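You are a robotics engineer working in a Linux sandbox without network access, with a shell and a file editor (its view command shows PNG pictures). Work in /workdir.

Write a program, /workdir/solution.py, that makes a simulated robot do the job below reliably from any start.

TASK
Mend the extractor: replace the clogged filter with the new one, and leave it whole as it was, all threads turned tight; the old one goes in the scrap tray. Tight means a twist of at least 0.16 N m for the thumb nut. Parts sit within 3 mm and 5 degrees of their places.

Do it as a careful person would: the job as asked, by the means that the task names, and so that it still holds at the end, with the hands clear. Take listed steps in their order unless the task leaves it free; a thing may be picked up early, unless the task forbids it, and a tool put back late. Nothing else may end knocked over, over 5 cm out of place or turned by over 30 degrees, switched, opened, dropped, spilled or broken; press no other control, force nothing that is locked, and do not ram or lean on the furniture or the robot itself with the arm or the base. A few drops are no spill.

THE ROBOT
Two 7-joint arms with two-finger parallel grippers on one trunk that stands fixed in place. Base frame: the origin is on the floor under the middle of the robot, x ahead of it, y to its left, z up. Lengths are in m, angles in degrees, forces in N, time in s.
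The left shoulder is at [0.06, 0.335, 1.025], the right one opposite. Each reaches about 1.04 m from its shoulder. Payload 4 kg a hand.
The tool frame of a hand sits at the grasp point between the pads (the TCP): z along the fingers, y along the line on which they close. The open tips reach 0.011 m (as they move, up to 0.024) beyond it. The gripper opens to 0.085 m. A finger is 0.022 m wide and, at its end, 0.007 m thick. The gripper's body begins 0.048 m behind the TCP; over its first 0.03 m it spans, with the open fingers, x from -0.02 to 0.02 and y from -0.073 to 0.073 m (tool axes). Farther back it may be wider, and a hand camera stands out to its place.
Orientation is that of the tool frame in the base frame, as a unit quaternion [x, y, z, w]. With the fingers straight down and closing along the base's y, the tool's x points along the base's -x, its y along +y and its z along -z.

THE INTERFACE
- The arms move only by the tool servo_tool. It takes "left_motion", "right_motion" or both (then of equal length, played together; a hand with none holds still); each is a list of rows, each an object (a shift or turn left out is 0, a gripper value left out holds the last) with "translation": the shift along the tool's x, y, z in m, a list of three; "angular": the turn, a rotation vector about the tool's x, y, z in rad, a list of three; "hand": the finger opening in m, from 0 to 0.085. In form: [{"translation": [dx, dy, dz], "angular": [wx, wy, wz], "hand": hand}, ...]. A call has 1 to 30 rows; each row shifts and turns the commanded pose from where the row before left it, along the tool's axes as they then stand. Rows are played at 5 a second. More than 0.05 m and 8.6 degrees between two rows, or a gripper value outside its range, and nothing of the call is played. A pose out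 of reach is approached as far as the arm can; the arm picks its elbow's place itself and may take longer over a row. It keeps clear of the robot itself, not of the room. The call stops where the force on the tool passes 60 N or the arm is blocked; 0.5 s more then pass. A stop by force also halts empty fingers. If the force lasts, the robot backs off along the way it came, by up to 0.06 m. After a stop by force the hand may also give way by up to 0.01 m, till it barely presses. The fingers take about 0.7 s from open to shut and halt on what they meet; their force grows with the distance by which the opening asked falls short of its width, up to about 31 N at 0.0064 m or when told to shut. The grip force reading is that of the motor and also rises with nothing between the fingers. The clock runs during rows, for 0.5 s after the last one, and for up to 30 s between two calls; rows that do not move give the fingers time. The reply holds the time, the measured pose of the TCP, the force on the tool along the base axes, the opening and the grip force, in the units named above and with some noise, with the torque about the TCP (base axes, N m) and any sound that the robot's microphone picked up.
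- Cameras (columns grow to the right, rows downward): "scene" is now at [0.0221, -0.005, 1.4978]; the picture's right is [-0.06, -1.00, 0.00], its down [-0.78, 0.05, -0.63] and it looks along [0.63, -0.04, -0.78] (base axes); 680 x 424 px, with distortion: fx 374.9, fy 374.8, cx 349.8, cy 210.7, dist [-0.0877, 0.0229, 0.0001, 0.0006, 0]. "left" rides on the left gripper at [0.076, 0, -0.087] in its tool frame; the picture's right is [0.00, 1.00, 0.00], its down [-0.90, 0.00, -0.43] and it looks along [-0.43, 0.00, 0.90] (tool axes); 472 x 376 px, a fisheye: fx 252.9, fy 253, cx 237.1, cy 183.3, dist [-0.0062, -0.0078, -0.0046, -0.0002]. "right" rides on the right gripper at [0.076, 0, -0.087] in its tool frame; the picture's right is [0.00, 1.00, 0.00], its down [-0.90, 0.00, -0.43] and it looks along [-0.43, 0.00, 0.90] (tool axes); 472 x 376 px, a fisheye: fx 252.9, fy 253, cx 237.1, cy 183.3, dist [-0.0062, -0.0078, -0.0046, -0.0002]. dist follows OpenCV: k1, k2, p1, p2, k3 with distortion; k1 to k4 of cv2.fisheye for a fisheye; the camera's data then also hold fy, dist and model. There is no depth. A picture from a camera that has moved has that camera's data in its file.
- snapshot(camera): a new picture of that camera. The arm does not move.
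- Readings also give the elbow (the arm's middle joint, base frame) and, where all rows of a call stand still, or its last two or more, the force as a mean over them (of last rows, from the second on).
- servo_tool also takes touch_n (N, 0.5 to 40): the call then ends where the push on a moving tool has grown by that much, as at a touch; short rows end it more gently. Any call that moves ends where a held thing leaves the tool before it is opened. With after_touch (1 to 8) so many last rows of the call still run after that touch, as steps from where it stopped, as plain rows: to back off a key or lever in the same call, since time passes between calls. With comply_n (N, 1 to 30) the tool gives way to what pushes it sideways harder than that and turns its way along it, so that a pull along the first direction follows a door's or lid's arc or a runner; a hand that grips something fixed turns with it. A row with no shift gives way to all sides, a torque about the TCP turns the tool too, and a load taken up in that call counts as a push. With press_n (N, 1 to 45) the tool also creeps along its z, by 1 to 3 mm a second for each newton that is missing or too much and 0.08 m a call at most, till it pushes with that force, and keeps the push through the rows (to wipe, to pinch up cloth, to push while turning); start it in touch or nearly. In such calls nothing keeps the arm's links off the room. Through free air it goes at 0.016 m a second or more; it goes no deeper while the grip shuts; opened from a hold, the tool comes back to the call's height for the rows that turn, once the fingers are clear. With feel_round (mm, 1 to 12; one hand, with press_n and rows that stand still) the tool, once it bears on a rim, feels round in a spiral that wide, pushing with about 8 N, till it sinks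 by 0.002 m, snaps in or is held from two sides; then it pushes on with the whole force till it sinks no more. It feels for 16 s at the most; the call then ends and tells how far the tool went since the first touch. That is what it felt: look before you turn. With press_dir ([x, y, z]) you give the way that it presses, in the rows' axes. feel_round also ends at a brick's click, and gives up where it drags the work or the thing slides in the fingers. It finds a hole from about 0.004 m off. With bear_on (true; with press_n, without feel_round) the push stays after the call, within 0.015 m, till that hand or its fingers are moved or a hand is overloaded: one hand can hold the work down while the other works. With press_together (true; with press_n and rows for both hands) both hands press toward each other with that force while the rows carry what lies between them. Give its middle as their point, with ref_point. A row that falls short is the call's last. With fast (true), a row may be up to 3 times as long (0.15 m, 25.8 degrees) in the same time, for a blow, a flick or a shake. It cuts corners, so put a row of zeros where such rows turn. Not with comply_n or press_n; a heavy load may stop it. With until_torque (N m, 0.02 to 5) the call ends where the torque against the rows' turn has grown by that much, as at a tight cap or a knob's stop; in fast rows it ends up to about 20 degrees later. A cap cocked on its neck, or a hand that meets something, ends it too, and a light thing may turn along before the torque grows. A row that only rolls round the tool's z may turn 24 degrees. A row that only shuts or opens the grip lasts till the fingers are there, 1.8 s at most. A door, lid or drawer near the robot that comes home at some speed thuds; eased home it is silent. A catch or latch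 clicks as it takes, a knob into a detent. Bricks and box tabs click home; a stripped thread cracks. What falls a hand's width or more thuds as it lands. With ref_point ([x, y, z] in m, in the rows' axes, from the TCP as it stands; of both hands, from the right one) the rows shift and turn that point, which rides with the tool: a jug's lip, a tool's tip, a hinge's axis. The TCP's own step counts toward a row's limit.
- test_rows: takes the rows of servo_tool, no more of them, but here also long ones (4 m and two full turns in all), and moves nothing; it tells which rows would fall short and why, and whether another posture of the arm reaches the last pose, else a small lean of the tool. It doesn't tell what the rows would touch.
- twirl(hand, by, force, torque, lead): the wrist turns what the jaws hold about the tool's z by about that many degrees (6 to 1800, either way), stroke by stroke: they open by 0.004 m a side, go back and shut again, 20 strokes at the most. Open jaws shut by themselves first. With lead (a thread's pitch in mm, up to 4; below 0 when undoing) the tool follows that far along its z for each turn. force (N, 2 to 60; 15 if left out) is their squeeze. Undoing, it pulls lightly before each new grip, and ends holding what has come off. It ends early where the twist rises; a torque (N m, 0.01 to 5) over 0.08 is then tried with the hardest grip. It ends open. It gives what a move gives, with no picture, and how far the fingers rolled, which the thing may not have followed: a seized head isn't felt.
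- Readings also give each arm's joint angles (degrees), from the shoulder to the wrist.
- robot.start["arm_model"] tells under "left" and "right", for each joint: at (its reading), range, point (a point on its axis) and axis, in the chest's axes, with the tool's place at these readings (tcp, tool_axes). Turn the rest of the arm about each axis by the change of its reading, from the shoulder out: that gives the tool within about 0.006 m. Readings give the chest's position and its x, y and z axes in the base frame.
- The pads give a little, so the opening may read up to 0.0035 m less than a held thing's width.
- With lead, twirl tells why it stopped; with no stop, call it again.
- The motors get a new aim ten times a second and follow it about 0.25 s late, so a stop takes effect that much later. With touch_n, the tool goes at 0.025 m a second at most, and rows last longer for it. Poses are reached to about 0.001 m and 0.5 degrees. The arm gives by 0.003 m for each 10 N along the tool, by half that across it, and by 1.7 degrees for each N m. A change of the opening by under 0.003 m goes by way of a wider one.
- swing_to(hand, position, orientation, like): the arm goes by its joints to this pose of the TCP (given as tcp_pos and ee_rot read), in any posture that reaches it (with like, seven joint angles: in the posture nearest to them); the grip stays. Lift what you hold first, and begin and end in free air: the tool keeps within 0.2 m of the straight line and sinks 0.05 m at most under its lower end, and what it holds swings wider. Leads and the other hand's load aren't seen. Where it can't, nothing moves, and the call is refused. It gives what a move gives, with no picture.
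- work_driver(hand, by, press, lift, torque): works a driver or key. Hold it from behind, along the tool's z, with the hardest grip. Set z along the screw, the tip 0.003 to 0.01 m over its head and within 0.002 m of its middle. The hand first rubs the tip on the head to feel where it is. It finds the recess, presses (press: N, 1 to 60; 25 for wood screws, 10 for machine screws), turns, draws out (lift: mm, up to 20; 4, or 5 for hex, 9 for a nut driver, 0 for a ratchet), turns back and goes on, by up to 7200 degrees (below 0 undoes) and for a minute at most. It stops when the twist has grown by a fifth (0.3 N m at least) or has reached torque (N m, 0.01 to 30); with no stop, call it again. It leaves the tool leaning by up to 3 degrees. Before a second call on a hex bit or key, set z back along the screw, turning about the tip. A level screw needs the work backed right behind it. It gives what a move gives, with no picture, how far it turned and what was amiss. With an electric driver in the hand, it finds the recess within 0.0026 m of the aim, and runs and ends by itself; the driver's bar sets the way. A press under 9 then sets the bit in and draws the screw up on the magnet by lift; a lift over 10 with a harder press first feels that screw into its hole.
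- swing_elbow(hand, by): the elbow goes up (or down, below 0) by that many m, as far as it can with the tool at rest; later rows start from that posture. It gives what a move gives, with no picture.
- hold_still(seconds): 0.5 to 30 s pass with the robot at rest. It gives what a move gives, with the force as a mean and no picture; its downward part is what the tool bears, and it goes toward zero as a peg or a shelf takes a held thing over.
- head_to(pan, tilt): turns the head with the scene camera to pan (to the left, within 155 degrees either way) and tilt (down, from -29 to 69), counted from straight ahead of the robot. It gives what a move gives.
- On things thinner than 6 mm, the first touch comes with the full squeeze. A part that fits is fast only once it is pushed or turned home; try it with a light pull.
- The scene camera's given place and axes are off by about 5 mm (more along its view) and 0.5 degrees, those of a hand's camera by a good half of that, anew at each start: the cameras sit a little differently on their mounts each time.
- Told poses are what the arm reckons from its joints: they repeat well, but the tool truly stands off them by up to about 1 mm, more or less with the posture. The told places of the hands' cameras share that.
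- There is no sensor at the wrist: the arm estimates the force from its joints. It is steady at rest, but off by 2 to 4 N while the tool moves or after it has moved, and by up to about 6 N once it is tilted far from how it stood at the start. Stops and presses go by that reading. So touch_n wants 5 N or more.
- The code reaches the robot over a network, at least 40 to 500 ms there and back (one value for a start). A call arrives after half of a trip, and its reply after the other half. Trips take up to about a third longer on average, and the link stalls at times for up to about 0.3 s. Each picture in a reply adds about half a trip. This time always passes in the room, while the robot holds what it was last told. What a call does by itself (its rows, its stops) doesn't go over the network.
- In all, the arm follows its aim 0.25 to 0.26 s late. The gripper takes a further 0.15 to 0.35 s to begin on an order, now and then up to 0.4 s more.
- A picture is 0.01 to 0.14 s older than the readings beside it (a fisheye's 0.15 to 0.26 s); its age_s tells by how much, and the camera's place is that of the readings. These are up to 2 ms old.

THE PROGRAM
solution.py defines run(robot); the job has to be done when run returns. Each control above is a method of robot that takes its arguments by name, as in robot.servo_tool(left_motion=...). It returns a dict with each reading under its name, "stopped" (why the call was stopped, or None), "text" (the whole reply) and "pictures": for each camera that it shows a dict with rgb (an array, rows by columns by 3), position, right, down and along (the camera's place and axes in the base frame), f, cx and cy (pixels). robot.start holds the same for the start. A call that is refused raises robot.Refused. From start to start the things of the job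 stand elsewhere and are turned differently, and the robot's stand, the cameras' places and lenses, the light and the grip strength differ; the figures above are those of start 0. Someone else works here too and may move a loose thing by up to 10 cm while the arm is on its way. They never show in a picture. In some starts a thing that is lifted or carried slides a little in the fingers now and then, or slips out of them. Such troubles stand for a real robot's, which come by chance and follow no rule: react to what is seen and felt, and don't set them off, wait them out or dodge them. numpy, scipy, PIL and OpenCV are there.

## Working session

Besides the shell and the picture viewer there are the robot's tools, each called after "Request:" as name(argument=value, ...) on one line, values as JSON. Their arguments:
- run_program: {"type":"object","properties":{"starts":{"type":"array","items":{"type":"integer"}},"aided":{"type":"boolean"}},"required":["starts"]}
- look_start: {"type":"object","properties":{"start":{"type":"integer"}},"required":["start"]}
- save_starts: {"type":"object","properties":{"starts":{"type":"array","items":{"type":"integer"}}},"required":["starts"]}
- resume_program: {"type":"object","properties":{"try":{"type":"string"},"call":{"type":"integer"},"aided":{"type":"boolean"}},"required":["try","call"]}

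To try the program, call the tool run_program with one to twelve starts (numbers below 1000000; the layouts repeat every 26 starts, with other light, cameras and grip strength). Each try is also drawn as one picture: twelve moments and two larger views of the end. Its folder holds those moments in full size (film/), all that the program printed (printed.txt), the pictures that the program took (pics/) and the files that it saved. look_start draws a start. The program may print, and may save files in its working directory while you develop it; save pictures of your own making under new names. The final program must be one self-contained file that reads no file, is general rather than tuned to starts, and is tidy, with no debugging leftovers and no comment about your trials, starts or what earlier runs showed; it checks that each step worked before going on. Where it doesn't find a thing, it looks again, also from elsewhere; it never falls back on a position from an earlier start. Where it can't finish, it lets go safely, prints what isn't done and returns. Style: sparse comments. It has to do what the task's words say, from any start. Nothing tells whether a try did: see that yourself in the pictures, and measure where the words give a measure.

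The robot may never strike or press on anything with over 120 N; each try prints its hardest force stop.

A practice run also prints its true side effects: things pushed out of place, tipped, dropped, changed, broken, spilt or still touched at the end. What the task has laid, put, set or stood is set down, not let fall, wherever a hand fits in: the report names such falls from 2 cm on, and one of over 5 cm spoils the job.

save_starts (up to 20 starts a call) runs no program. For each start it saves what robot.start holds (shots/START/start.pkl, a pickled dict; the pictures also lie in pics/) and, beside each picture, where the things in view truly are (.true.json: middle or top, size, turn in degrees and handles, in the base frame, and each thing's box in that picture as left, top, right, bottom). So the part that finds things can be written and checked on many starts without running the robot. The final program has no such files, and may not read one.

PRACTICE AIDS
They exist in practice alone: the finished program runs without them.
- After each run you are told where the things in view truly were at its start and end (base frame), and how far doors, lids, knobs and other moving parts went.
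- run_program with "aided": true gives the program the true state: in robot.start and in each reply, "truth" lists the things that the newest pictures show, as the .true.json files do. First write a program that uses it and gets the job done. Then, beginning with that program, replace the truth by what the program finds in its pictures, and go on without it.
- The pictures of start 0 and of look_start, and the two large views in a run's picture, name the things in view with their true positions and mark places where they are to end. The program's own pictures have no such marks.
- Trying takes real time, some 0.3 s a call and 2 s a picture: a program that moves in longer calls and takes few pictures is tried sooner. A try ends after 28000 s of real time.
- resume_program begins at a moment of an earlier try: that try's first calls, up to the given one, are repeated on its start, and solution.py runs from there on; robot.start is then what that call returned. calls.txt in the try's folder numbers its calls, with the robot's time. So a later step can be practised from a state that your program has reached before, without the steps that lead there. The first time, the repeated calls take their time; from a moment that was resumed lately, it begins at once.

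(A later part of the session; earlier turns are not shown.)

```bash
cd /workdir; L=runs/013_start16/log.txt; n=$(grep -n 'locate right new filter' $L | head -1 | cut -d: -f1); tail -n +$n $L | grep -v 'servo . [1-3]  ' | cut -c1-175 | head -150
```

```text
 491.9 #177 locate right new filter
 495.5 #178     servo l 9  [419.9, 399.6, 1000.9] q3,7 -24.1 95.9 f [-0.2, 0.5, -1.0] tz 0.17 gap 0.0851  
 498.9 #179     servo r 13  [715.3, -174.9, 873.3] q3,7 -6.1 81.0 f [0.7, 1.0, 0.0] tz 0.03 gap 0.0851  
 499.9 #181   sight new filter [714.3, -141.1, 750.4] y9.0 t0.0 ['0.88/1.00'] others ['0.80', '0.71'] 7 ERR [0.3, -0.1, -1.6] true yaw 9.0 tilt 0
 499.9 #181 pick right new filter [697.2, 95.4, 803.2] y89.7 t0.0
 505.2 #182     servo r 17  [714.5, -141.2, 775.1] q3,7 15.2 5.6 f [0.8, 0.0, -1.2] tz 0.06 gap 0.03  
 506.2 #184   sight new filter [714.7, -141.3, 750.9] y9.0 t0.0 ['0.68/0.74'] others ['0.87', '0.46'] 7 ERR [0.7, -0.3, -1.1] true yaw 9.0 tilt 0
 511.1 #186     servo r 9 {'touch_n': 7} [714.8, -140.9, 755.4] q3,7 14.3 5.9 f [1.4, -0.5, -0.4] tz 0.18 gap 0.03  
 512.7 #187 take_up right new filter
 515.3 #188     servo r 9 {'touch_n': 12} [715.5, -141.0, 785.3] q3,7 15.4 5.2 f [0.1, -0.5, -1.1] tz 0.01 gap 0.0085  
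 517.3 #189     servo r 6  [715.5, -141.1, 875.4] q3,7 19.8 3.9 f [-1.4, -1.0, -0.9] tz 0.27 gap 0.0085  
 518.4 #191   hold new filter change [-0.3, -0.2, -0.1] [-0.0, -0.0, -0.0] 0.84 1 [714.9, -141.4, 870.5] y8.9 t0.3 ERR [0.9, -0.4, -1.5] true yaw 9.0 tilt 0
 518.4 #191 fit_onto right extractor  
 518.4 #191 locate right extractor
 522.1 #192     servo r 12  [592.5, 94.9, 874.8] q3,7 -16.3 63.6 f [2.1, 1.9, -0.1] tz 0.18 gap 0.0085  
 523.1 #194   sight extractor [697.5, 94.4, 817.0] y89.6 t0.0 ['0.97/0.50'] others ['0.76', '0.63'] 6 ERR [0.5, -0.6, -1.0] true yaw -90.0 tilt 0
 527.1 #195     servo r 9  [697.3, 95.9, 844.0] q3,7 -14.5 65.5 f [2.3, 1.1, -1.2] tz 0.37 gap 0.0085  
 528.1 #197   hold new filter change [0.1, 0.0, -0.1] [-0.0, 0.1, 0.1] 0.66 21 [697.5, 95.2, 839.6] y89.8 t0.2 ERR [0.5, 0.2, -1.4] true yaw 90.0 tilt 0
 528.1 #197   sight extractor None [] others ['0.85', '0.54'] 6 
 537.6 #201     servo r 15 {'touch_n': 6} [698.0, 95.5, 807.5] q3,7 -14.9 66.8 f [2.5, 1.6, 3.3] tz 0.06 gap 0.0085  
 537.6 #201 release right
 541.3 #203     servo r 5  [697.1, 94.5, 872.1] q3,7 -14.8 64.6 f [2.2, 2.1, 0.6] tz 0.1 gap 0.0211  
 541.3 #203 locate right extractor
 544.3 #206   sight extractor [697.7, 94.5, 816.5] y89.6 t0.1 ['0.94/0.90'] others ['0.65', '0.64'] 6 ERR [0.7, -0.5, -1.5] true yaw -90.0 tilt 0
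 544.3 #206 locate right new filter
 547.8 #209   sight new filter [697.7, 94.5, 802.8] y89.6 t0.0 [] others [] 2 ERR [0.7, -0.5, -1.2] true yaw 90.0 tilt 0
 547.8 #209 locate right guard
 550.9 #210     servo r 8  [558.4, -131.8, 875.8] q3,7 -13.1 73.2 f [2.1, 0.5, -1.1] tz 0.2 gap 0.0851  
 552.0 #212   sight guard [558.4, -94.6, 742.8] y90.2 t0.0 ['0.78/1.00'] others ['0.65', '0.58'] 11 ERR [0.4, 0.4, -1.2] true yaw -90.0 tilt 0
 552.0 #212 pick right guard [697.7, 94.5, 820.8] y89.6 t0.0
 556.3 #213     servo r 7  [558.9, -95.5, 775.4] q3,7 -20.3 87.0 f [2.3, 1.6, -1.2] tz 0.19 gap 0.0451  
 557.3 #215   sight guard [558.4, -94.6, 742.9] y90.2 t0.0 ['0.86/0.62'] others ['0.55', '0.35'] 11 ERR [0.4, 0.4, -1.1] true yaw -90.0 tilt 0
 566.6 #219     servo r 12 {'touch_n': 7} [559.0, -94.6, 750.0] q3,7 -20.5 87.7 f [1.6, 2.0, 0.2] tz 0.33 gap 0.0451  
 568.5 #220 take_up right guard
 571.1 #221     servo r 9 {'touch_n': 12} [558.7, -94.8, 779.8] q3,7 -20.6 86.3 f [2.2, 2.3, -2.1] tz 0.04 gap 0.0237  
 573.1 #222     servo r 6  [558.4, -95.3, 875.9] q3,7 -21.3 82.1 f [1.0, 2.9, -3.1] tz 0.18 gap 0.0237  
 574.2 #224   hold guard change [0.2, 0.8, 0.0] [-0.0, -0.1, -0.1] 0.82 1 [558.4, -95.2, 868.4] y90.2 t0.1 ERR [0.4, -0.2, -0.6] true yaw -90.0 tilt 0
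 574.2 #224 fit_onto right extractor  
 574.2 #224 locate right extractor
 577.5 #225     servo r 9  [586.5, 95.3, 875.5] q3,7 -16.0 63.1 f [1.6, 1.8, -3.0] tz 0.1 gap 0.0237  
 578.6 #227   sight extractor [697.7, 94.3, 816.9] y89.6 t0.0 ['0.95/0.43'] others ['0.82', '0.62'] 6 ERR [0.7, -0.7, -1.1] true yaw -90.0 tilt 0
 582.2 #228     servo r 8  [697.3, 93.2, 854.5] q3,7 -14.2 64.5 f [1.5, 2.9, -0.8] tz 0.2 gap 0.0237  
 583.2 #230   hold guard change [-0.0, -0.0, 0.0] [0.0, 0.0, 0.1] 0.86 1 [697.2, 93.5, 847.4] y89.3 t0.3 ERR [0.2, 0.5, -0.6] true yaw -90.0 tilt 0
 591.2 #234     servo r 12 {'touch_n': 6} [697.9, 94.2, 828.0] q3,7 -14.6 66.1 f [0.0, 1.0, 1.3] tz 0.14 gap 0.0237  
 591.2 #234 release right
 594.4 #236     servo r 4  [696.8, 94.4, 875.8] q3,7 -14.4 64.2 f [3.9, 1.7, -3.4] tz 0.34 gap 0.0374  
 594.4 #236 locate right guard
 597.4 #239   sight guard [657.4, 62.8, 820.5] y87.1 t0.1 ['0.83/0.87'] others ['0.55', '0.55'] 11 ERR [0.4, -0.2, -1.5] true yaw -93.0 tilt 0
 601.8 #242   sight guard [657.4, 62.7, 820.8] y87.0 t0.1 ['0.86/0.89'] others ['0.57', '0.52'] 11 ERR [0.4, -0.3, -1.2] true yaw -93.0 tilt 0
 601.8 #242 pick right guard [697.7, 94.3, 820.9] y89.6 t0.0
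 605.9 #243     servo r 6  [656.9, 63.4, 853.4] q3,7 -15.3 64.5 f [2.7, 2.4, -1.0] tz 0.23 gap 0.0451  
 607.0 #245   sight guard [657.5, 63.1, 821.1] y87.1 t0.1 ['0.84/0.60'] others ['0.53', '0.46'] 11 ERR [0.5, 0.1, -0.9] true yaw -93.0 tilt 0
 616.3 #249     servo r 12 {'touch_n': 7} [657.8, 63.6, 828.4] q3,7 -14.3 66.5 f [1.3, 1.8, 1.2] tz 0.27 gap 0.0451  
 618.3 #250 take_up right guard
 620.9 #251     servo r 9 {'touch_n': 12} [657.4, 63.6, 858.5] q3,7 -14.3 65.3 f [0.6, 0.5, -1.9] tz 0.07 gap 0.0237  
 623.1 #254   hold guard change [-0.1, 0.5, -0.1] [-0.0, 0.3, 0.1] 0.84 1 [657.5, 62.9, 868.2] y87.0 t0.4 ERR [0.5, -0.1, -0.8] true yaw -93.0 tilt 1
 623.1 #254 fit_onto right extractor  
 623.1 #254 locate right extractor
 625.5 #255     servo r 5  [586.9, 94.2, 875.8] q3,7 -15.6 62.6 f [1.8, 2.0, -3.9] tz 0.25 gap 0.0237  
 626.5 #257   sight extractor [697.4, 94.5, 817.0] y89.6 t0.0 ['0.97/0.44'] others ['0.82', '0.58'] 6 ERR [0.4, -0.5, -1.0] true yaw -90.0 tilt 0
 630.2 #258     servo r 8  [696.5, 95.6, 855.6] q3,7 -14.2 64.7 f [3.6, 1.8, -1.8] tz 0.32 gap 0.0237  
 631.2 #260   hold guard change [-0.0, -0.1, 0.1] [-0.0, -0.0, -0.0] 0.80 1 [697.1, 95.2, 848.7] y89.4 t0.5 ERR [0.1, 0.2, -1.3] true yaw -90.0 tilt 1
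 639.5 #264     servo r 12 {'touch_n': 6} [697.0, 95.2, 828.3] q3,7 -14.4 65.7 f [1.8, 0.6, 1.2] tz 0.22 gap 0.0237 stopped in row 12 (right hand): touch 
 640.9 #265 release right
 644.0 #267     servo r 4  [697.2, 95.1, 874.8] q3,7 -14.2 63.9 f [2.5, 2.4, 0.9] tz 0.19 gap 0.0366  
 644.0 #267 locate right guard
 646.9 #270   sight guard [697.4, 94.4, 821.0] y89.4 t0.0 ['0.84/0.91'] others ['0.61', '0.55'] 11 ERR [0.4, -0.6, -1.0] true yaw -90.0 tilt 0
 646.9 #270 locate left thumb nut
 653.3 #271     servo r 17  [420.3, -400.7, 1000.8] q3,7 -5.2 100.1 f [1.5, 0.9, -0.7] tz -0.09 gap 0.0847  
 656.5 #272     servo l 11  [574.9, 113.6, 874.3] q3,7 -25.9 63.7 f [-0.6, 0.1, -1.9] tz 0.06 gap 0.0851  
 657.6 #274   sight thumb nut [575.7, 81.8, 757.3] y0.0 t0.0 ['0.91/1.00'] others ['0.37', '0.36'] 36 ERR [0.7, 0.8, -0.7] true yaw -63.0 tilt 0
 657.6 #274 pick left thumb nut
 662.4 #275     servo l 17  [575.5, 81.8, 764.5] q3,7 -34.7 115.9 f [0.8, 1.2, -0.9] tz 0.05 gap 0.0481  
 663.5 #277   sight thumb nut [575.0, 81.6, 757.1] y-0.0 t0.0 ['0.91/1.00'] others ['0.32', '0.31'] 36 ERR [0.0, 0.6, -0.9] true yaw -63.0 tilt 0
 672.7 #282     servo l 11 {'touch_n': 7} [574.7, 81.8, 742.0] q3,7 -33.6 114.7 f [0.3, 0.5, 1.3] tz 0.11 gap 0.0481  
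 674.9 #283 take_up left thumb nut
 676.7 #284     servo l 5 {'touch_n': 7} [575.4, 81.8, 754.1] q3,7 -34.1 115.1 f [0.0, 0.2, -1.8] tz -0.05 gap 0.0252  
 679.2 #285     servo l 8  [575.1, 81.9, 875.5] q3,7 -38.3 119.2 f [0.5, 0.8, -0.5] tz -0.04 gap 0.0252  
 680.2 #287   hold thumb nut change [-0.3, 0.5, -0.0] [-0.0, -0.1, 0.0] 0.79 1 [574.8, 82.1, 890.6] y0.0 t0.1 ERR [-0.2, 0.1, -0.4] true yaw -63.0 tilt 0
 680.2 #287 fit_onto left guard   
 680.2 #287 locate left guard
 684.2 #288     servo l 13  [680.6, 161.8, 876.0] q3,7 -17.0 53.2 f [-0.1, 0.5, -0.6] tz -0.1 gap 0.0252  
 685.3 #290   sight guard [696.9, 95.4, 820.9] y89.5 t0.1 ['0.88/0.78'] others ['0.60', '0.53'] 11 ERR [-0.1, 0.4, -1.1] true yaw -90.0 tilt 0
 693.1 #291     servo l 25  [695.2, 21.4, 844.7] q3,7 10.0 -113.6 f [0.8, -0.1, -0.1] tz 0.05 gap 0.0252  
 694.1 #293   hold thumb nut change [-0.0, 0.1, 0.1] [0.0, 0.1, -0.0] 0.86 1 [695.6, 21.8, 859.8] y-105.6 t0.5 ERR [0.6, 0.8, -1.2] true yaw -169.0 tilt 0
 694.1 #293   sight guard [697.6, 95.7, 821.2] y89.6 t0.1 ['0.84/0.69'] others ['0.52', '0.49'] 11 ERR [0.6, 0.7, -0.8] true yaw -90.0 tilt 0
 703.7 #298     servo l 7 {'touch_n': 6} [697.0, 22.5, 829.5] q3,7 10.1 -113.6 f [0.0, 1.6, 2.2] tz 0.09 gap 0.0252  
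 703.7 #298 release left
 706.8 #300     servo l 4  [697.1, 22.9, 875.8] q3,7 10.2 -114.5 f [1.6, 0.7, -0.3] tz 0.01 gap 0.0381  
 706.8 #300 tighten left thumb nut
 706.8 #300 locate left guard
 712.6 #301     servo l 25  [697.5, 109.0, 875.0] q3,7 -23.3 69.2 f [1.3, -0.9, -1.8] tz 0.0 gap 0.0847  
 713.6 #303   sight guard [696.8, 95.2, 821.0] y89.4 t0.1 ['0.82/0.86'] others ['0.51', '0.50'] 11 ERR [-0.2, 0.2, -1.0] true yaw -90.0 tilt 0
 721.9 #304     servo l 27  [696.4, 22.1, 851.5] q3,7 11.7 -113.5 f [0.1, 0.5, -0.7] tz 0.12 gap 0.0385  
 722.9 #306   sight thumb nut [697.2, 22.6, 844.8] y-0.0 t0.0 ['0.91/1.00'] others ['0.38', '0.33'] 18 ERR [0.2, 0.6, -1.2] true yaw -168.0 tilt 0
 726.1 #307     servo l 9 {'touch_n': 7} [696.5, 22.5, 831.8] q3,7 11.7 -113.2 f [0.7, 0.5, 0.1] tz 0.01 gap 0.0385  
 728.6 #310   sight thumb nut [697.2, 23.1, 845.0] y-0.0 t0.0 ['0.85/1.00'] others ['0.31', '0.27'] 9 ERR [0.2, 1.1, -1.0] true yaw -168.0 tilt 0
 736.9 #312     servo l 13 {'until_torque': 0.15} [695.9, 22.0, 831.5] q3,7 -36.9 137.4 f [-0.8, -0.6, 2.5] tz 0.06 gap 0.0255  
 744.1 #314     servo l 13  [697.1, 23.1, 831.1] q3,7 39.5 -127.6 f [0.2, 0.0, 0.2] tz -0.06 gap 0.0385  
 746.5 #315     servo l 13 {'until_torque': 0.15} [697.3, 23.0, 831.1] q3,7 21.5 -100.9 f [2.5, 0.6, -0.3] tz 0.02 gap 0.0255 stopped in row 3 (left hand): the torque grew by 
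 749.7 #317     servo l 4  [697.0, 23.5, 831.3] q3,7 -14.6 -58.2 f [1.2, 0.5, -1.2] tz 0.02 gap 0.0385  
 750.8 #319   sight thumb nut [697.6, 22.1, 844.2] y-0.0 t0.0 ['0.86/1.00'] others ['0.35', '0.31'] 9 ERR [0.6, 0.1, -0.8] true yaw -119.0 tilt 0
 776.6 #321     twirl l 0 {'by': 360, 'force': 30, 'torque': 0.27, 'lead': 1.0} [697.2, 22.3, 829.3] q3,7 -20.5 120.0 f [0.0, 0.6, -1.4] tz 0.06 gap 0.0389  [('fingers rolled'
 783.2 #323     servo l 13  [696.5, 22.5, 829.2] q3,7 38.7 -127.5 f [0.4, 0.9, -0.1] tz 0.11 gap 0.0389  
 790.9 #325     servo l 13 {'until_torque': 0.15} [697.9, 22.5, 830.3] q3,7 -36.4 137.2 f [-1.1, 3.2, -0.5] tz 0.02 gap 0.0252  
 798.3 #327     servo l 13  [698.2, 21.5, 830.1] q3,7 34.3 -128.8 f [-0.2, 1.2, -1.3] tz 0.04 gap 0.0385  
 799.3 #329   sight thumb nut [697.2, 23.2, 843.1] y-0.0 t0.0 ['0.84/1.00'] others ['0.29', '0.24'] 9 ERR [0.2, 1.2, 0.1] true yaw -37.0 tilt 0
 808.6 #331     servo l 13 {'until_torque': 0.15} [697.2, 21.5, 829.8] q3,7 -5.0 0.9 f [-0.8, 0.8, -0.2] tz 0.05 gap 0.0259 stopped in row 8 (left hand): the torque grew by th
 812.0 #333     servo l 4  [697.3, 21.2, 829.6] q3,7 31.5 -49.5 f [0.0, 0.3, -1.1] tz 0.15 gap 0.0381  
 813.0 #335   sight thumb nut [697.2, 22.1, 842.4] y-0.0 t0.0 ['0.89/1.00'] others ['0.31', '0.30'] 9 ERR [1.2, 1.1, -0.6] true yaw -175.0 tilt 0
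 838.1 #337     twirl l 0 {'by': 360, 'force': 30, 'torque': 0.27, 'lead': 1.0} [696.3, 21.7, 828.2] q3,7 -4.4 123.1 f [-0.1, 0.2, -1.9] tz 0.13 gap 0.0389  [('fingers rolled'
 844.7 #339     servo l 13  [696.0, 21.8, 828.2] q3,7 33.6 -129.0 f [0.6, 0.8, -0.8] tz 0.1 gap 0.0389  
 852.4 #341     servo l 13 {'until_torque': 0.15} [697.0, 21.9, 828.9] q3,7 -31.2 138.2 f [-0.8, -1.2, 1.3] tz 0.12 gap 0.0252  
 860.3 #343     servo l 13  [696.9, 22.5, 827.4] q3,7 32.4 -128.8 f [-0.3, 0.5, -0.4] tz 0.03 gap 0.0385  
 866.7 #344     servo l 13 {'until_torque': 0.15} [696.5, 22.1, 827.5] q3,7 -40.9 136.2 f [-2.5, -0.2, 0.3] tz -0.01 gap 0.0255  
 874.2 #346     servo l 13  [696.7, 21.5, 827.1] q3,7 40.1 -127.4 f [0.1, 0.0, -1.1] tz 0.15 gap 0.0377  
 875.3 #348   sight thumb nut [696.3, 23.1, 840.4] y0.0 t0.0 ['0.84/1.00'] others ['0.32', '0.28'] 9 ERR [0.3, 2.1, 0.4] true yaw -14.0 tilt 0
 881.0 #350     servo l 13 {'until_torque': 0.15} [696.9, 22.5, 827.2] q3,7 1.7 -62.4 f [1.4, -0.9, -0.6] tz 0.14 gap 0.0259 stopped in row 5 (left hand): the torque grew by t
 883.4 #353   sight thumb nut [697.1, 22.2, 839.8] y-0.0 t0.0 ['0.82/1.00'] others ['0.30', '0.29'] 9 ERR [1.1, 1.2, -0.2] true yaw -86.0 tilt 0
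 902.8 #355     twirl l 0 {'by': 360, 'force': 30, 'torque': 0.27, 'lead': 1.0} [696.2, 21.9, 826.6] q3,7 -5.0 3.5 f [1.0, 0.3, 0.0] tz 0.04 gap 0.0392 the twist at the wrist 
 904.9 #356   -> tighten 1361.697211582823
 904.9 #356 nut_rise left thumb nut
 906.6 #357     servo l 4  [697.0, 22.1, 851.4] q3,7 -5.0 3.9 f [0.7, 0.3, -0.3] tz 0.05 gap 0.0385  
 910.7 #359     servo l 8 {'touch_n': 5} [697.5, 22.2, 839.0] q3,7 -5.0 3.9 f [0.2, 0.3, 0.9] tz 0.03 gap 0.0 stopped in row 8 (left hand): touch 
 912.1 #360   -> nut_rise -1.178910197852101e-05
 912.1 #360 locate left thumb nut
 915.1 #361     servo l 10  [583.3, 177.2, 876.4] q3,7 -25.6 71.1 f [0.1, -1.3, -1.2] tz 0.06 gap 0.0851  
 916.2 #363   sight thumb nut [582.8, 144.5, 757.3] y0.0 t0.0 ['0.90/1.00'] others ['0.38', '0.38'] 36 ERR [-0.2, 0.5, -0.7] true yaw -73.0 tilt 0
 916.2 #363 pick left thumb nut
 921.4 #364     servo l 19  [582.7, 145.4, 764.8] q3,7 -37.6 134.0 f [-0.8, 0.5, -0.8] tz 0.07 gap 0.0474  
 922.4 #366   sight thumb nut [582.2, 144.2, 757.4] y0.0 t0.0 ['0.92/1.00'] others ['0.29', '0.29'] 36 ERR [-0.8, 0.2, -0.6] true yaw -73.0 tilt 0
 928.8 #369     servo l 11 {'touch_n': 7} [582.8, 144.1, 742.5] q3,7 -36.6 133.1 f [0.4, 1.2, 1.0] tz 0.21 gap 0.0474  
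 930.8 #370 take_up left thumb nut
 932.6 #371     servo l 5 {'touch_n': 7} [582.8, 143.9, 755.0] q3,7 -37.2 133.5 f [-0.8, -0.8, -0.8] tz 0.05 gap 0.0252  
 935.0 #372     servo l 8  [582.1, 143.9, 874.8] q3,7 -42.0 138.0 f [0.5, 0.5, -1.5] tz -0.04 gap 0.0252  
 936.1 #374   hold thumb nut change [-0.0, 0.2, 0.0] [0.0, -0.1, 0.0] 0.73 21 [581.5, 144.2, 889.7] y0.0 t0.1 ERR [-0.5, 1.2, -0.3] true yaw -73.0 tilt 1
 936.1 #374 fit_onto left guard   
 936.1 #374 locate left guard
 940.1 #375     servo l 13  [698.2, 165.0, 876.5] q3,7 -20.1 68.5 f [-0.2, 0.3, 0.5] tz 0.06 gap 0.0252  
 941.2 #377   sight guard [696.5, 94.9, 820.8] y89.1 t0.1 ['0.88/0.74'] others ['0.64', '0.56'] 11 ERR [0.5, 0.9, -1.2] true yaw -91.0 tilt 0
 945.2 #380   hold thumb nut change [0.0, 0.1, 0.0] [0.0, 0.2, 0.0] 0.85 1 [696.9, 167.0, 860.0] y88.9 t0.1 ERR [-0.1, 0.0, -1.0] true yaw 16.0 tilt 0
 945.2 #380   sight guard [696.0, 94.8, 821.1] y89.1 t0.1 ['0.85/0.70'] others ['0.45', '0.44'] 11 ERR [-0.0, 0.8, -0.9] true yaw -91.0 tilt 0
 953.3 #384     servo l 7 {'touch_n': 6} [697.8, 168.2, 830.3] q3,7 -19.8 68.3 f [0.9, 0.4, 1.4] tz 0.03 gap 0.0252 stopped in row 7 (left hand): touch 
 954.8 #385 release left
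 958.0 #387     servo l 4  [697.8, 167.7, 875.4] q3,7 -19.9 69.1 f [1.2, 0.4, -1.6] tz 0.0 gap 0.0385  
 958.0 #387 tighten left thumb nut
 958.0 #387 locate left guard
 960.9 #390   sight guard [696.7, 94.9, 821.1] y89.1 t0.1 ['0.82/0.87'] others ['0.52', '0.45'] 11 ERR [-0.3, 0.9, -0.9] true yaw -91.0 tilt 0
 964.5 #391     servo l 5  [697.4, 167.7, 850.8] q3,7 -19.4 68.2 f [1.0, 2.2, -0.8] tz 0.01 gap 0.0385  
 965.5 #393   sight thumb nut [697.6, 167.6, 845.1] y-0.0 t0.0 ['0.83/1.00'] others ['0.32', '0.27'] 9 ERR [-0.4, 0.6, -0.9] true yaw 16.0 tilt 0
```

```bash
cd /workdir && ls && cat build.sh && wc -l src/*.py && cat src/a_vision.py
```

```text
__pycache__
build.sh
dev
pics
runs
shots
solution.py
src
start0
#!/bin/bash
cd /workdir; cat src/a_vision.py src/b_arm.py src/c_job.py > dev/sol.py
if [ "$1" = final ]; then cp dev/sol.py solution.py; else cat dev/sol.py src/z_debug.py > solution.py; fi
python -m py_compile solution.py && wc -l solution.py
  358 src/a_vision.py
  154 src/b_arm.py
  732 src/c_job.py
   71 src/z_debug.py
 1315 total
"""Replace the clogged filter of the fume extractor and put it together again."""
from collections import namedtuple
from contextlib import suppress
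from copy import copy

import cv2
import numpy as np
from scipy.spatial.transform import Rotation

UP = np.array([0.0, 0.0, 1.0])

# The extractor's measures (m).
HOUSING_HEIGHT = 0.078
GUARD_THICKNESS = 0.004
NUT_HEIGHT = 0.018
STUD = 0.073
THREAD = 0.006
PITCH = 0.001
FILTER_SINK = 0.014
TRAY_DEPTH = 0.026


# ---------------------------------------------------------------- geometry

def rot(axis, degrees):
    return Rotation.from_euler(axis, degrees, degrees=True).as_matrix()


def from_vec(vector):
    return Rotation.from_rotvec(vector).as_matrix()


def to_vec(matrix):
    return Rotation.from_matrix(matrix).as_rotvec()


def wrap(degrees, period=360):
    return (degrees + period / 2) % period - period / 2


def flat(vector):
    return float(np.hypot(vector[0], vector[1]))


class Pose:
    def __init__(self, p, R=np.eye(3)):
        self.p, self.R = np.array(p, float), R

    def __matmul__(self, other):
        if isinstance(other, Pose):
            return Pose(self @ other.p, self.R @ other.R)
        return np.asarray(other, float) @ self.R.T + self.p

    def inv(self):
        return Pose(-self.p @ self.R, self.R.T)

    def moved(self, by):
        return Pose(self.p + by, self.R)

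    def nudged(self, twist):
        return self @ Pose(twist[:3], from_vec(twist[3:]))

    def level(self, z):
        return Pose([self.p[0], self.p[1], z], rot('z', self.yaw))

    @property
    def yaw(self):
        return float(np.degrees(np.arctan2(self.R[1, 0] - self.R[0, 1], self.R[0, 0] + self.R[1, 1])))

    @property
    def angle(self):
        return float(np.degrees(np.linalg.norm(to_vec(self.R))))

    @property
    def tilt(self):
        return float(np.degrees(np.arccos(np.clip(self.R[2, 2], -1, 1))))


# ---------------------------------------------------------------- pictures

class View:
    """A picture, its camera and the pixels that show the room."""

    def __init__(self, picture):
        self.lens = picture
        self.rgb = np.asarray(picture['rgb'], np.float32)
        axes = np.column_stack([picture[k] for k in ('right', 'down', 'along')])
        self.camera = Pose(picture['position'], Rotation.from_matrix(axes).as_matrix())
        self.fisheye = picture.get('model') == 'fisheye'
        self.open = np.zeros(self.rgb.shape[:2], np.float32)
        self.open[2:-2, 2:-2] = 1

    def without_fingers(self, gap):
        v, u = np.indices(self.open.shape)
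        u, v = u - self.lens['cx'], v - self.lens['cy']
        outline = np.interp(np.abs(u) - 1000 * gap, [-9, -8, 24, 50, 92, 200], [140, 17, 17, 62, 67, 127])
        view = copy(self)
        view.open = self.open * ((v < outline) & (np.hypot(u, v) < 268))
        return view

    def without(self, points):
        hull = cv2.convexHull(np.clip(self.project(points), -2000, 2000).astype(np.int32))
        view = copy(self)
        view.open = cv2.polylines(cv2.fillConvexPoly(self.open.copy(), hull, 0), [hull], True, 0, 8)
        return view

    def project(self, points):
        x, y, z = np.moveaxis(self.camera.inv() @ points, -1, 0)
        lens, k = self.lens, self.lens['dist']
        if self.fisheye:
            r = np.hypot(x, y) + 1e-12
            t = np.minimum(np.arctan2(r, z), 1.45)
            s = t * np.polyval([k[3], k[2], k[1], k[0], 1], t * t) / r
            u, v = x * s, y * s
        else:
            a, b = x / np.maximum(z, 1e-3), y / np.maximum(z, 1e-3)
            r2 = np.minimum(a * a + b * b, 3)
            s = np.polyval([k[4], k[1], k[0], 1], r2)
            u = a * s + 2 * k[2] * a * b + k[3] * (r2 + 2 * a * a)
            v = b * s + 2 * k[3] * a * b + k[2] * (r2 + 2 * b * b)
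        return np.stack([lens['cx'] + lens['f'] * u, lens['cy'] + lens['fy'] * v], -1)

    def ground(self, pixel, z):
        """The point at height z that a pixel shows."""
        lens = self.lens
        K = np.array([[lens['f'], 0, lens['cx']], [0, lens['fy'], lens['cy']], [0, 0, 1]])
        undo = cv2.fisheye.undistortPoints if self.fisheye else cv2.undistortPoints
        xy = undo(np.array([[pixel]], float), K, np.array(lens['dist'], float))
        ray = self.camera.R @ np.append(xy, 1)
        return self.camera.p + ray * (z - self.camera.p[2]) / min(ray[2], -1e-3)

    def read(self, uv, image=None):
        image = self.rgb if image is None else image
        grid = uv.reshape(len(uv), -1, 2).astype(np.float32)
        return cv2.remap(image, grid, None, cv2.INTER_LINEAR).reshape(uv.shape[:-1] + image.shape[2:])

    def shows(self, uv):
        return self.read(uv, self.open) > 0.99

    def colour(self, points):
        uv = self.project(points)
        seen = self.shows(uv)
        return np.median(self.read(uv)[seen], axis=0) + 1 if seen.sum() > 3 else np.full(3, np.nan)

    def plan(self, middle, half, z, cell):
        """The picture as seen from above: ground points, their colours, which are in sight."""
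        x, y = (middle[i] + np.arange(-half[i], half[i], cell) for i in (0, 1))
        points = np.stack(np.broadcast_arrays(x[:, None], y[None, :], z), -1)
        uv = self.project(points)
        return points, self.read(uv), self.shows(uv)


# ---------------------------------------------------------------- the parts' edges
# A part's frame has its origin in the middle of its top face, z up and x along the line of the
# studs. Edges run anticlockwise; an edge's key is the way the colour changes from its left to its
# right (zero: any way).

ANY = np.zeros(3)
LIGHTER = np.ones(3) / np.sqrt(3)
REDDER = np.array([1.0, -0.7, -0.3])


def line(a, b, key, step=0.005):
    a, b = np.array(a, float), np.array(b, float)
    length = np.linalg.norm(b - a)
    n = max(1, round(length / step))
    points = a + np.outer((np.arange(n) + 0.5) / n, b - a)
    return np.hstack([points, np.tile(np.r_[(b - a) / length, key], (n, 1))])


def rectangle(eye, hx, hy, key, depth=0.0, trim=0.004, step=0.005):
    """Outline of a block: where the eye sees a side face, the outline is that face's foot."""
    corners = np.array([[hx, -hy], [hx, hy], [-hx, hy], [-hx, -hy], [hx, -hy]])
    sides = []
    for a, b in zip(corners, corners[1:]):
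        t = (b - a) / np.linalg.norm(b - a)
        z = -depth if (eye[:2] - a) @ [t[1], -t[0]] > 0 else 0.0
        sides.append(line([*(a + trim * t), z], [*(b - trim * t), z], key, step))
    return np.vstack(sides)


def circle(eye, radius, key, top=0.0, depth=0.0, n=24):
    angle = 2 * np.pi * np.arange(n) / n
    c, s = np.cos(angle), np.sin(angle)
    facing = eye[0] * c + eye[1] * s > radius
    z = top - depth * (facing if eye[2] > top else ~facing)
    return np.column_stack([radius * c, radius * s, z, -s, c, 0 * c, np.tile(key, (n, 1))])


def shifted(edges, by):
    return edges + np.r_[by, np.zeros(6)]


def guard_edges(eye):
    bar = [line([x, a, 0], [x, b, 0], ANY) for x in (-0.003, 0.003)
           for a, b in ((-0.055, -0.024), (0.024, 0.055))]
    return np.vstack([rectangle(eye, 0.083, 0.066, ANY), rectangle(eye, 0.0589, 0.0578, ANY),
                      circle(eye, 0.0115, LIGHTER, 0.019, 0.015), *bar])


def closed_extractor_edges(eye):
    tops = [np.array([x, 0, NUT_HEIGHT]) for x in (-STUD, STUD)]
    nuts = [shifted(circle(eye - top, 0.0122, -REDDER, 0.0, 0.0123, 32), top) for top in tops]
    return np.vstack([guard_edges(eye), *nuts])


def housing_edges(eye):
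    rim = rectangle(eye, 0.084, 0.068, ANY, trim=0.007, step=0.004)
    beyond = ((eye - rim[:, :3])[:, :2] * rim[:, [4, 3]] * [1, -1]).sum(1) / eye[2]
    recess = shifted(rectangle(eye, 0.0597, 0.0597, LIGHTER), -0.0018 * UP)
    return np.vstack([rim[(beyond < 0) | (beyond > 0.15)], recess])


def bar_edges(key):
    return np.vstack([line([a * s, -0.005 * s, 0], [b * s, -0.005 * s, 0], key, 0.003)
                      for s in (-1, 1) for a, b in ((-0.052, -0.024), (0.024, 0.052))])


def new_filter_edges(eye):
    return np.vstack([rectangle(eye, 0.059, 0.059, LIGHTER, 0.012, step=0.004), bar_edges(LIGHTER)])


def old_filter_edges(eye):
    return np.vstack([rectangle(eye, 0.059, 0.059, ANY, 0.012), bar_edges(-LIGHTER),
                      rectangle(eye, 0.054, 0.054, LIGHTER, step=0.008)])


def sunk_filter_edges(pleats):
    """A filter down in the housing; pleats is how they differ from its frame."""
    return lambda eye: np.vstack([rectangle(eye, 0.054, 0.054, -pleats, step=0.008), bar_edges(pleats)])


def nut_edges(eye):
    return np.vstack([circle(eye, 0.0122, ANY, 0.0, 0.0123, 40), circle(eye, 0.003, ANY, n=12)])


def tray_edges(eye):
    return rectangle(eye, 0.095, 0.080, -REDDER, 0.024, trim=0.015, step=0.007)


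# ---------------------------------------------------------------- finding and fitting

Fit = namedtuple('Fit', 'pose score seen')


def strength(slope, key):
    return np.where(key.any(-1), (slope * key).sum(-1), np.linalg.norm(slope, axis=-1))


def fit(view, model, start, spread, axes=np.eye(3), reaches=None):
    """Draw a model's edges onto the picture's. spread: how far it may shift and turn about axes."""
    reaches = reaches or ((6, 4, 2.5, 2, 1.5) if view.fisheye else (2, 1.5, 1.5))
    frame = np.kron(np.eye(2), start.R.T @ axes)
    pose, prior = start, frame / np.square(spread) @ frame.T
    for reach in reaches:
        edges = model(pose.inv() @ view.camera.p)
        uv = view.project(pose @ edges[:, :3])
        along = view.project(pose @ (edges[:, :3] + 1e-4 * edges[:, 3:6])) - uv
        along /= np.linalg.norm(along, axis=1, keepdims=True) + 1e-12
        normal = along[:, ::-1] * [-1, 1]
        seen = view.shows(uv + 2 * normal) & view.shows(uv - 2 * normal)
        if seen.sum() < 12:
            return Fit(start, 0.0, 0.0)
        edges, uv, along, normal = edges[seen], uv[seen], along[seen], normal[seen]
        offsets = np.arange(-reach - 1, reach + 1.1, 0.5)
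        across = uv[:, None] + offsets[:, None] * normal[:, None]
        profile = sum(view.read(across + k * along[:, None]) for k in (-1.5, -0.5, 0.5, 1.5)) / 4
        slope = strength(profile[:, 2:] - profile[:, :-2], edges[:, None, 6:])
        before, here, after = slope[:, :-2], slope[:, 1:-1], slope[:, 2:]
        peaks = np.where((here >= before) & (here > after), here, 0)
        offsets = offsets[2:-2]
        i = np.arange(len(uv)), np.argmax(peaks / (1 + (offsets / reach) ** 2), axis=1)
        bend = np.minimum(before[i] - 2 * here[i] + after[i], -1e-6)
        miss = offsets[i[1]] + np.clip(0.25 * (before[i] - after[i]) / bend, -0.25, 0.25)
        trust = np.clip((peaks[i] - 2.5) / 7, 0, 1)
        J = np.column_stack([((view.project(pose.nudged(d) @ edges[:, :3]) - uv) * normal).sum(1)
                             for d in 1e-5 * np.eye(6)]) / 1e-5
        strayed = start.inv() @ pose
        strayed, step = np.r_[strayed.p, to_vec(strayed.R)], np.zeros(6)
        for scale in np.geomspace(reach, reach / 4, 6):
            weight = trust / (1 + ((miss - J @ step) / scale) ** 2)
            step = np.linalg.solve(J.T * weight @ J + prior, J.T * weight @ miss - prior @ strayed)
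        pose = pose.nudged(step)
    return Fit(pose, float(np.mean(trust * np.exp(-((miss - J @ step) / 0.9) ** 2))), float(seen.mean()))


def search(view, model, middle, half, z, cell, yaws, count=5):
    """Likely level poses of a model at height z within a rectangle."""
    pad = int(0.135 / cell)
    points, rgb, seen = view.plan(middle, np.add(half, pad * cell), z, cell)
    rgb = cv2.GaussianBlur(rgb, (0, 0), 0.7)
    gx, gy = (cv2.Sobel(rgb, -1, *d, scale=1 / 8) for d in ((0, 1), (1, 0)))
    seen = cv2.erode(np.uint8(seen), np.ones((5, 5))) > 0
    maps = {}

    def response(sector, key):
        if (sector, *key) not in maps:
            a = np.radians(10.0 * sector)
            across = np.maximum(strength(gx * np.cos(a) + gy * np.sin(a), key), 0) ** 2
            along = strength(gy * np.cos(a) - gx * np.sin(a), key) ** 2
            match = np.clip((across - along) / (across + along + 30), 0, 1).astype(np.float32)
            maps[(sector, *key)] = np.where(seen, cv2.dilate(match, np.ones((2, 2))), np.float32(0.3))
        return maps[(sector, *key)]

    h, w = np.array(seen.shape) - 2 * pad
    best, best_yaw = np.zeros((h, w), np.float32), np.zeros((h, w))
    eye = view.camera.p - [middle[0], middle[1], z]
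    for yaw in yaws:
        R = rot('z', yaw)
        edges = model(eye @ R)[::2]
        p, t = edges[:, :3] @ R.T, edges[:, 3:6] @ R.T
        cells = np.rint((eye[:2] + (p - eye)[:, :2] * eye[2] / (eye[2] - p[:, 2:])) / cell).astype(int)
        sectors = np.rint(np.degrees(np.arctan2(-t[:, 0], t[:, 1])) / 10).astype(int) % 36
        score = np.zeros((h, w), np.float32)
        for (i, j), sector, key in zip(np.clip(cells + pad, 0, 2 * pad), sectors, edges[:, 6:]):
            score += response(sector, key)[i:i + h, j:j + w]
        best_yaw[score > best] = yaw
        best = np.maximum(best, score)
    poses, near = [], int(0.012 / cell)
    for _ in range(count):
        i, j = np.unravel_index(np.argmax(best), best.shape)
        poses.append(Pose(points[i + pad, j + pad], rot('z', best_yaw[i, j])))
        best[max(i - near, 0):i + near + 1, max(j - near, 0):j + near + 1] = 0
    return poses


def orange_spots(view):
    r, g, b = np.moveaxis(cv2.GaussianBlur(view.rgb, (0, 0), 0.8), -1, 0)
    orange = (r > 50) & (g < 0.68 * r) & (b < 0.48 * r) & (g - b > 0.13 * (r - b))
    orange = cv2.morphologyEx(np.uint8(orange), cv2.MORPH_OPEN, np.ones((3, 3)))
    _, _, stats, middles = cv2.connectedComponentsWithStats(orange)
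    return zip(middles[1:], stats[1:, cv2.CC_STAT_AREA])


def grid(xs, ys, z=0.0):
    return np.array([[x, y, z] for x in xs for y in ys])


def pleats_and_bar(view, pose):
    pleats = grid(np.linspace(-0.045, 0.045, 7), (-0.04, -0.03, -0.02, 0.02, 0.03, 0.04))
    bar = grid(np.outer((-1, 1), np.linspace(0.03, 0.05, 6)).ravel(), [0])
    return view.colour(pose @ pleats), view.colour(pose @ bar)


def looks_new(view, pose):
    pleats, bar = pleats_and_bar(view, pose)
    return pleats[2] > 0.7 * pleats[0] and pleats.sum() > 1.2 * bar.sum()


def looks_clogged(view, pose):
    pleats, bar = pleats_and_bar(view, pose)
    return pleats[2] / pleats[0] < 0.78 * bar[2] / bar[0] and pleats[1] > 0.55 * pleats[0]


def looks_red(view, pose):
    r, g, b = view.colour(pose @ np.vstack([grid((-0.085, 0.085), np.linspace(-0.06, 0.06, 9)),
                                            grid(np.linspace(-0.07, 0.07, 9), (-0.072, 0.072))]))
    return max(g, b) < 0.6 * r
```

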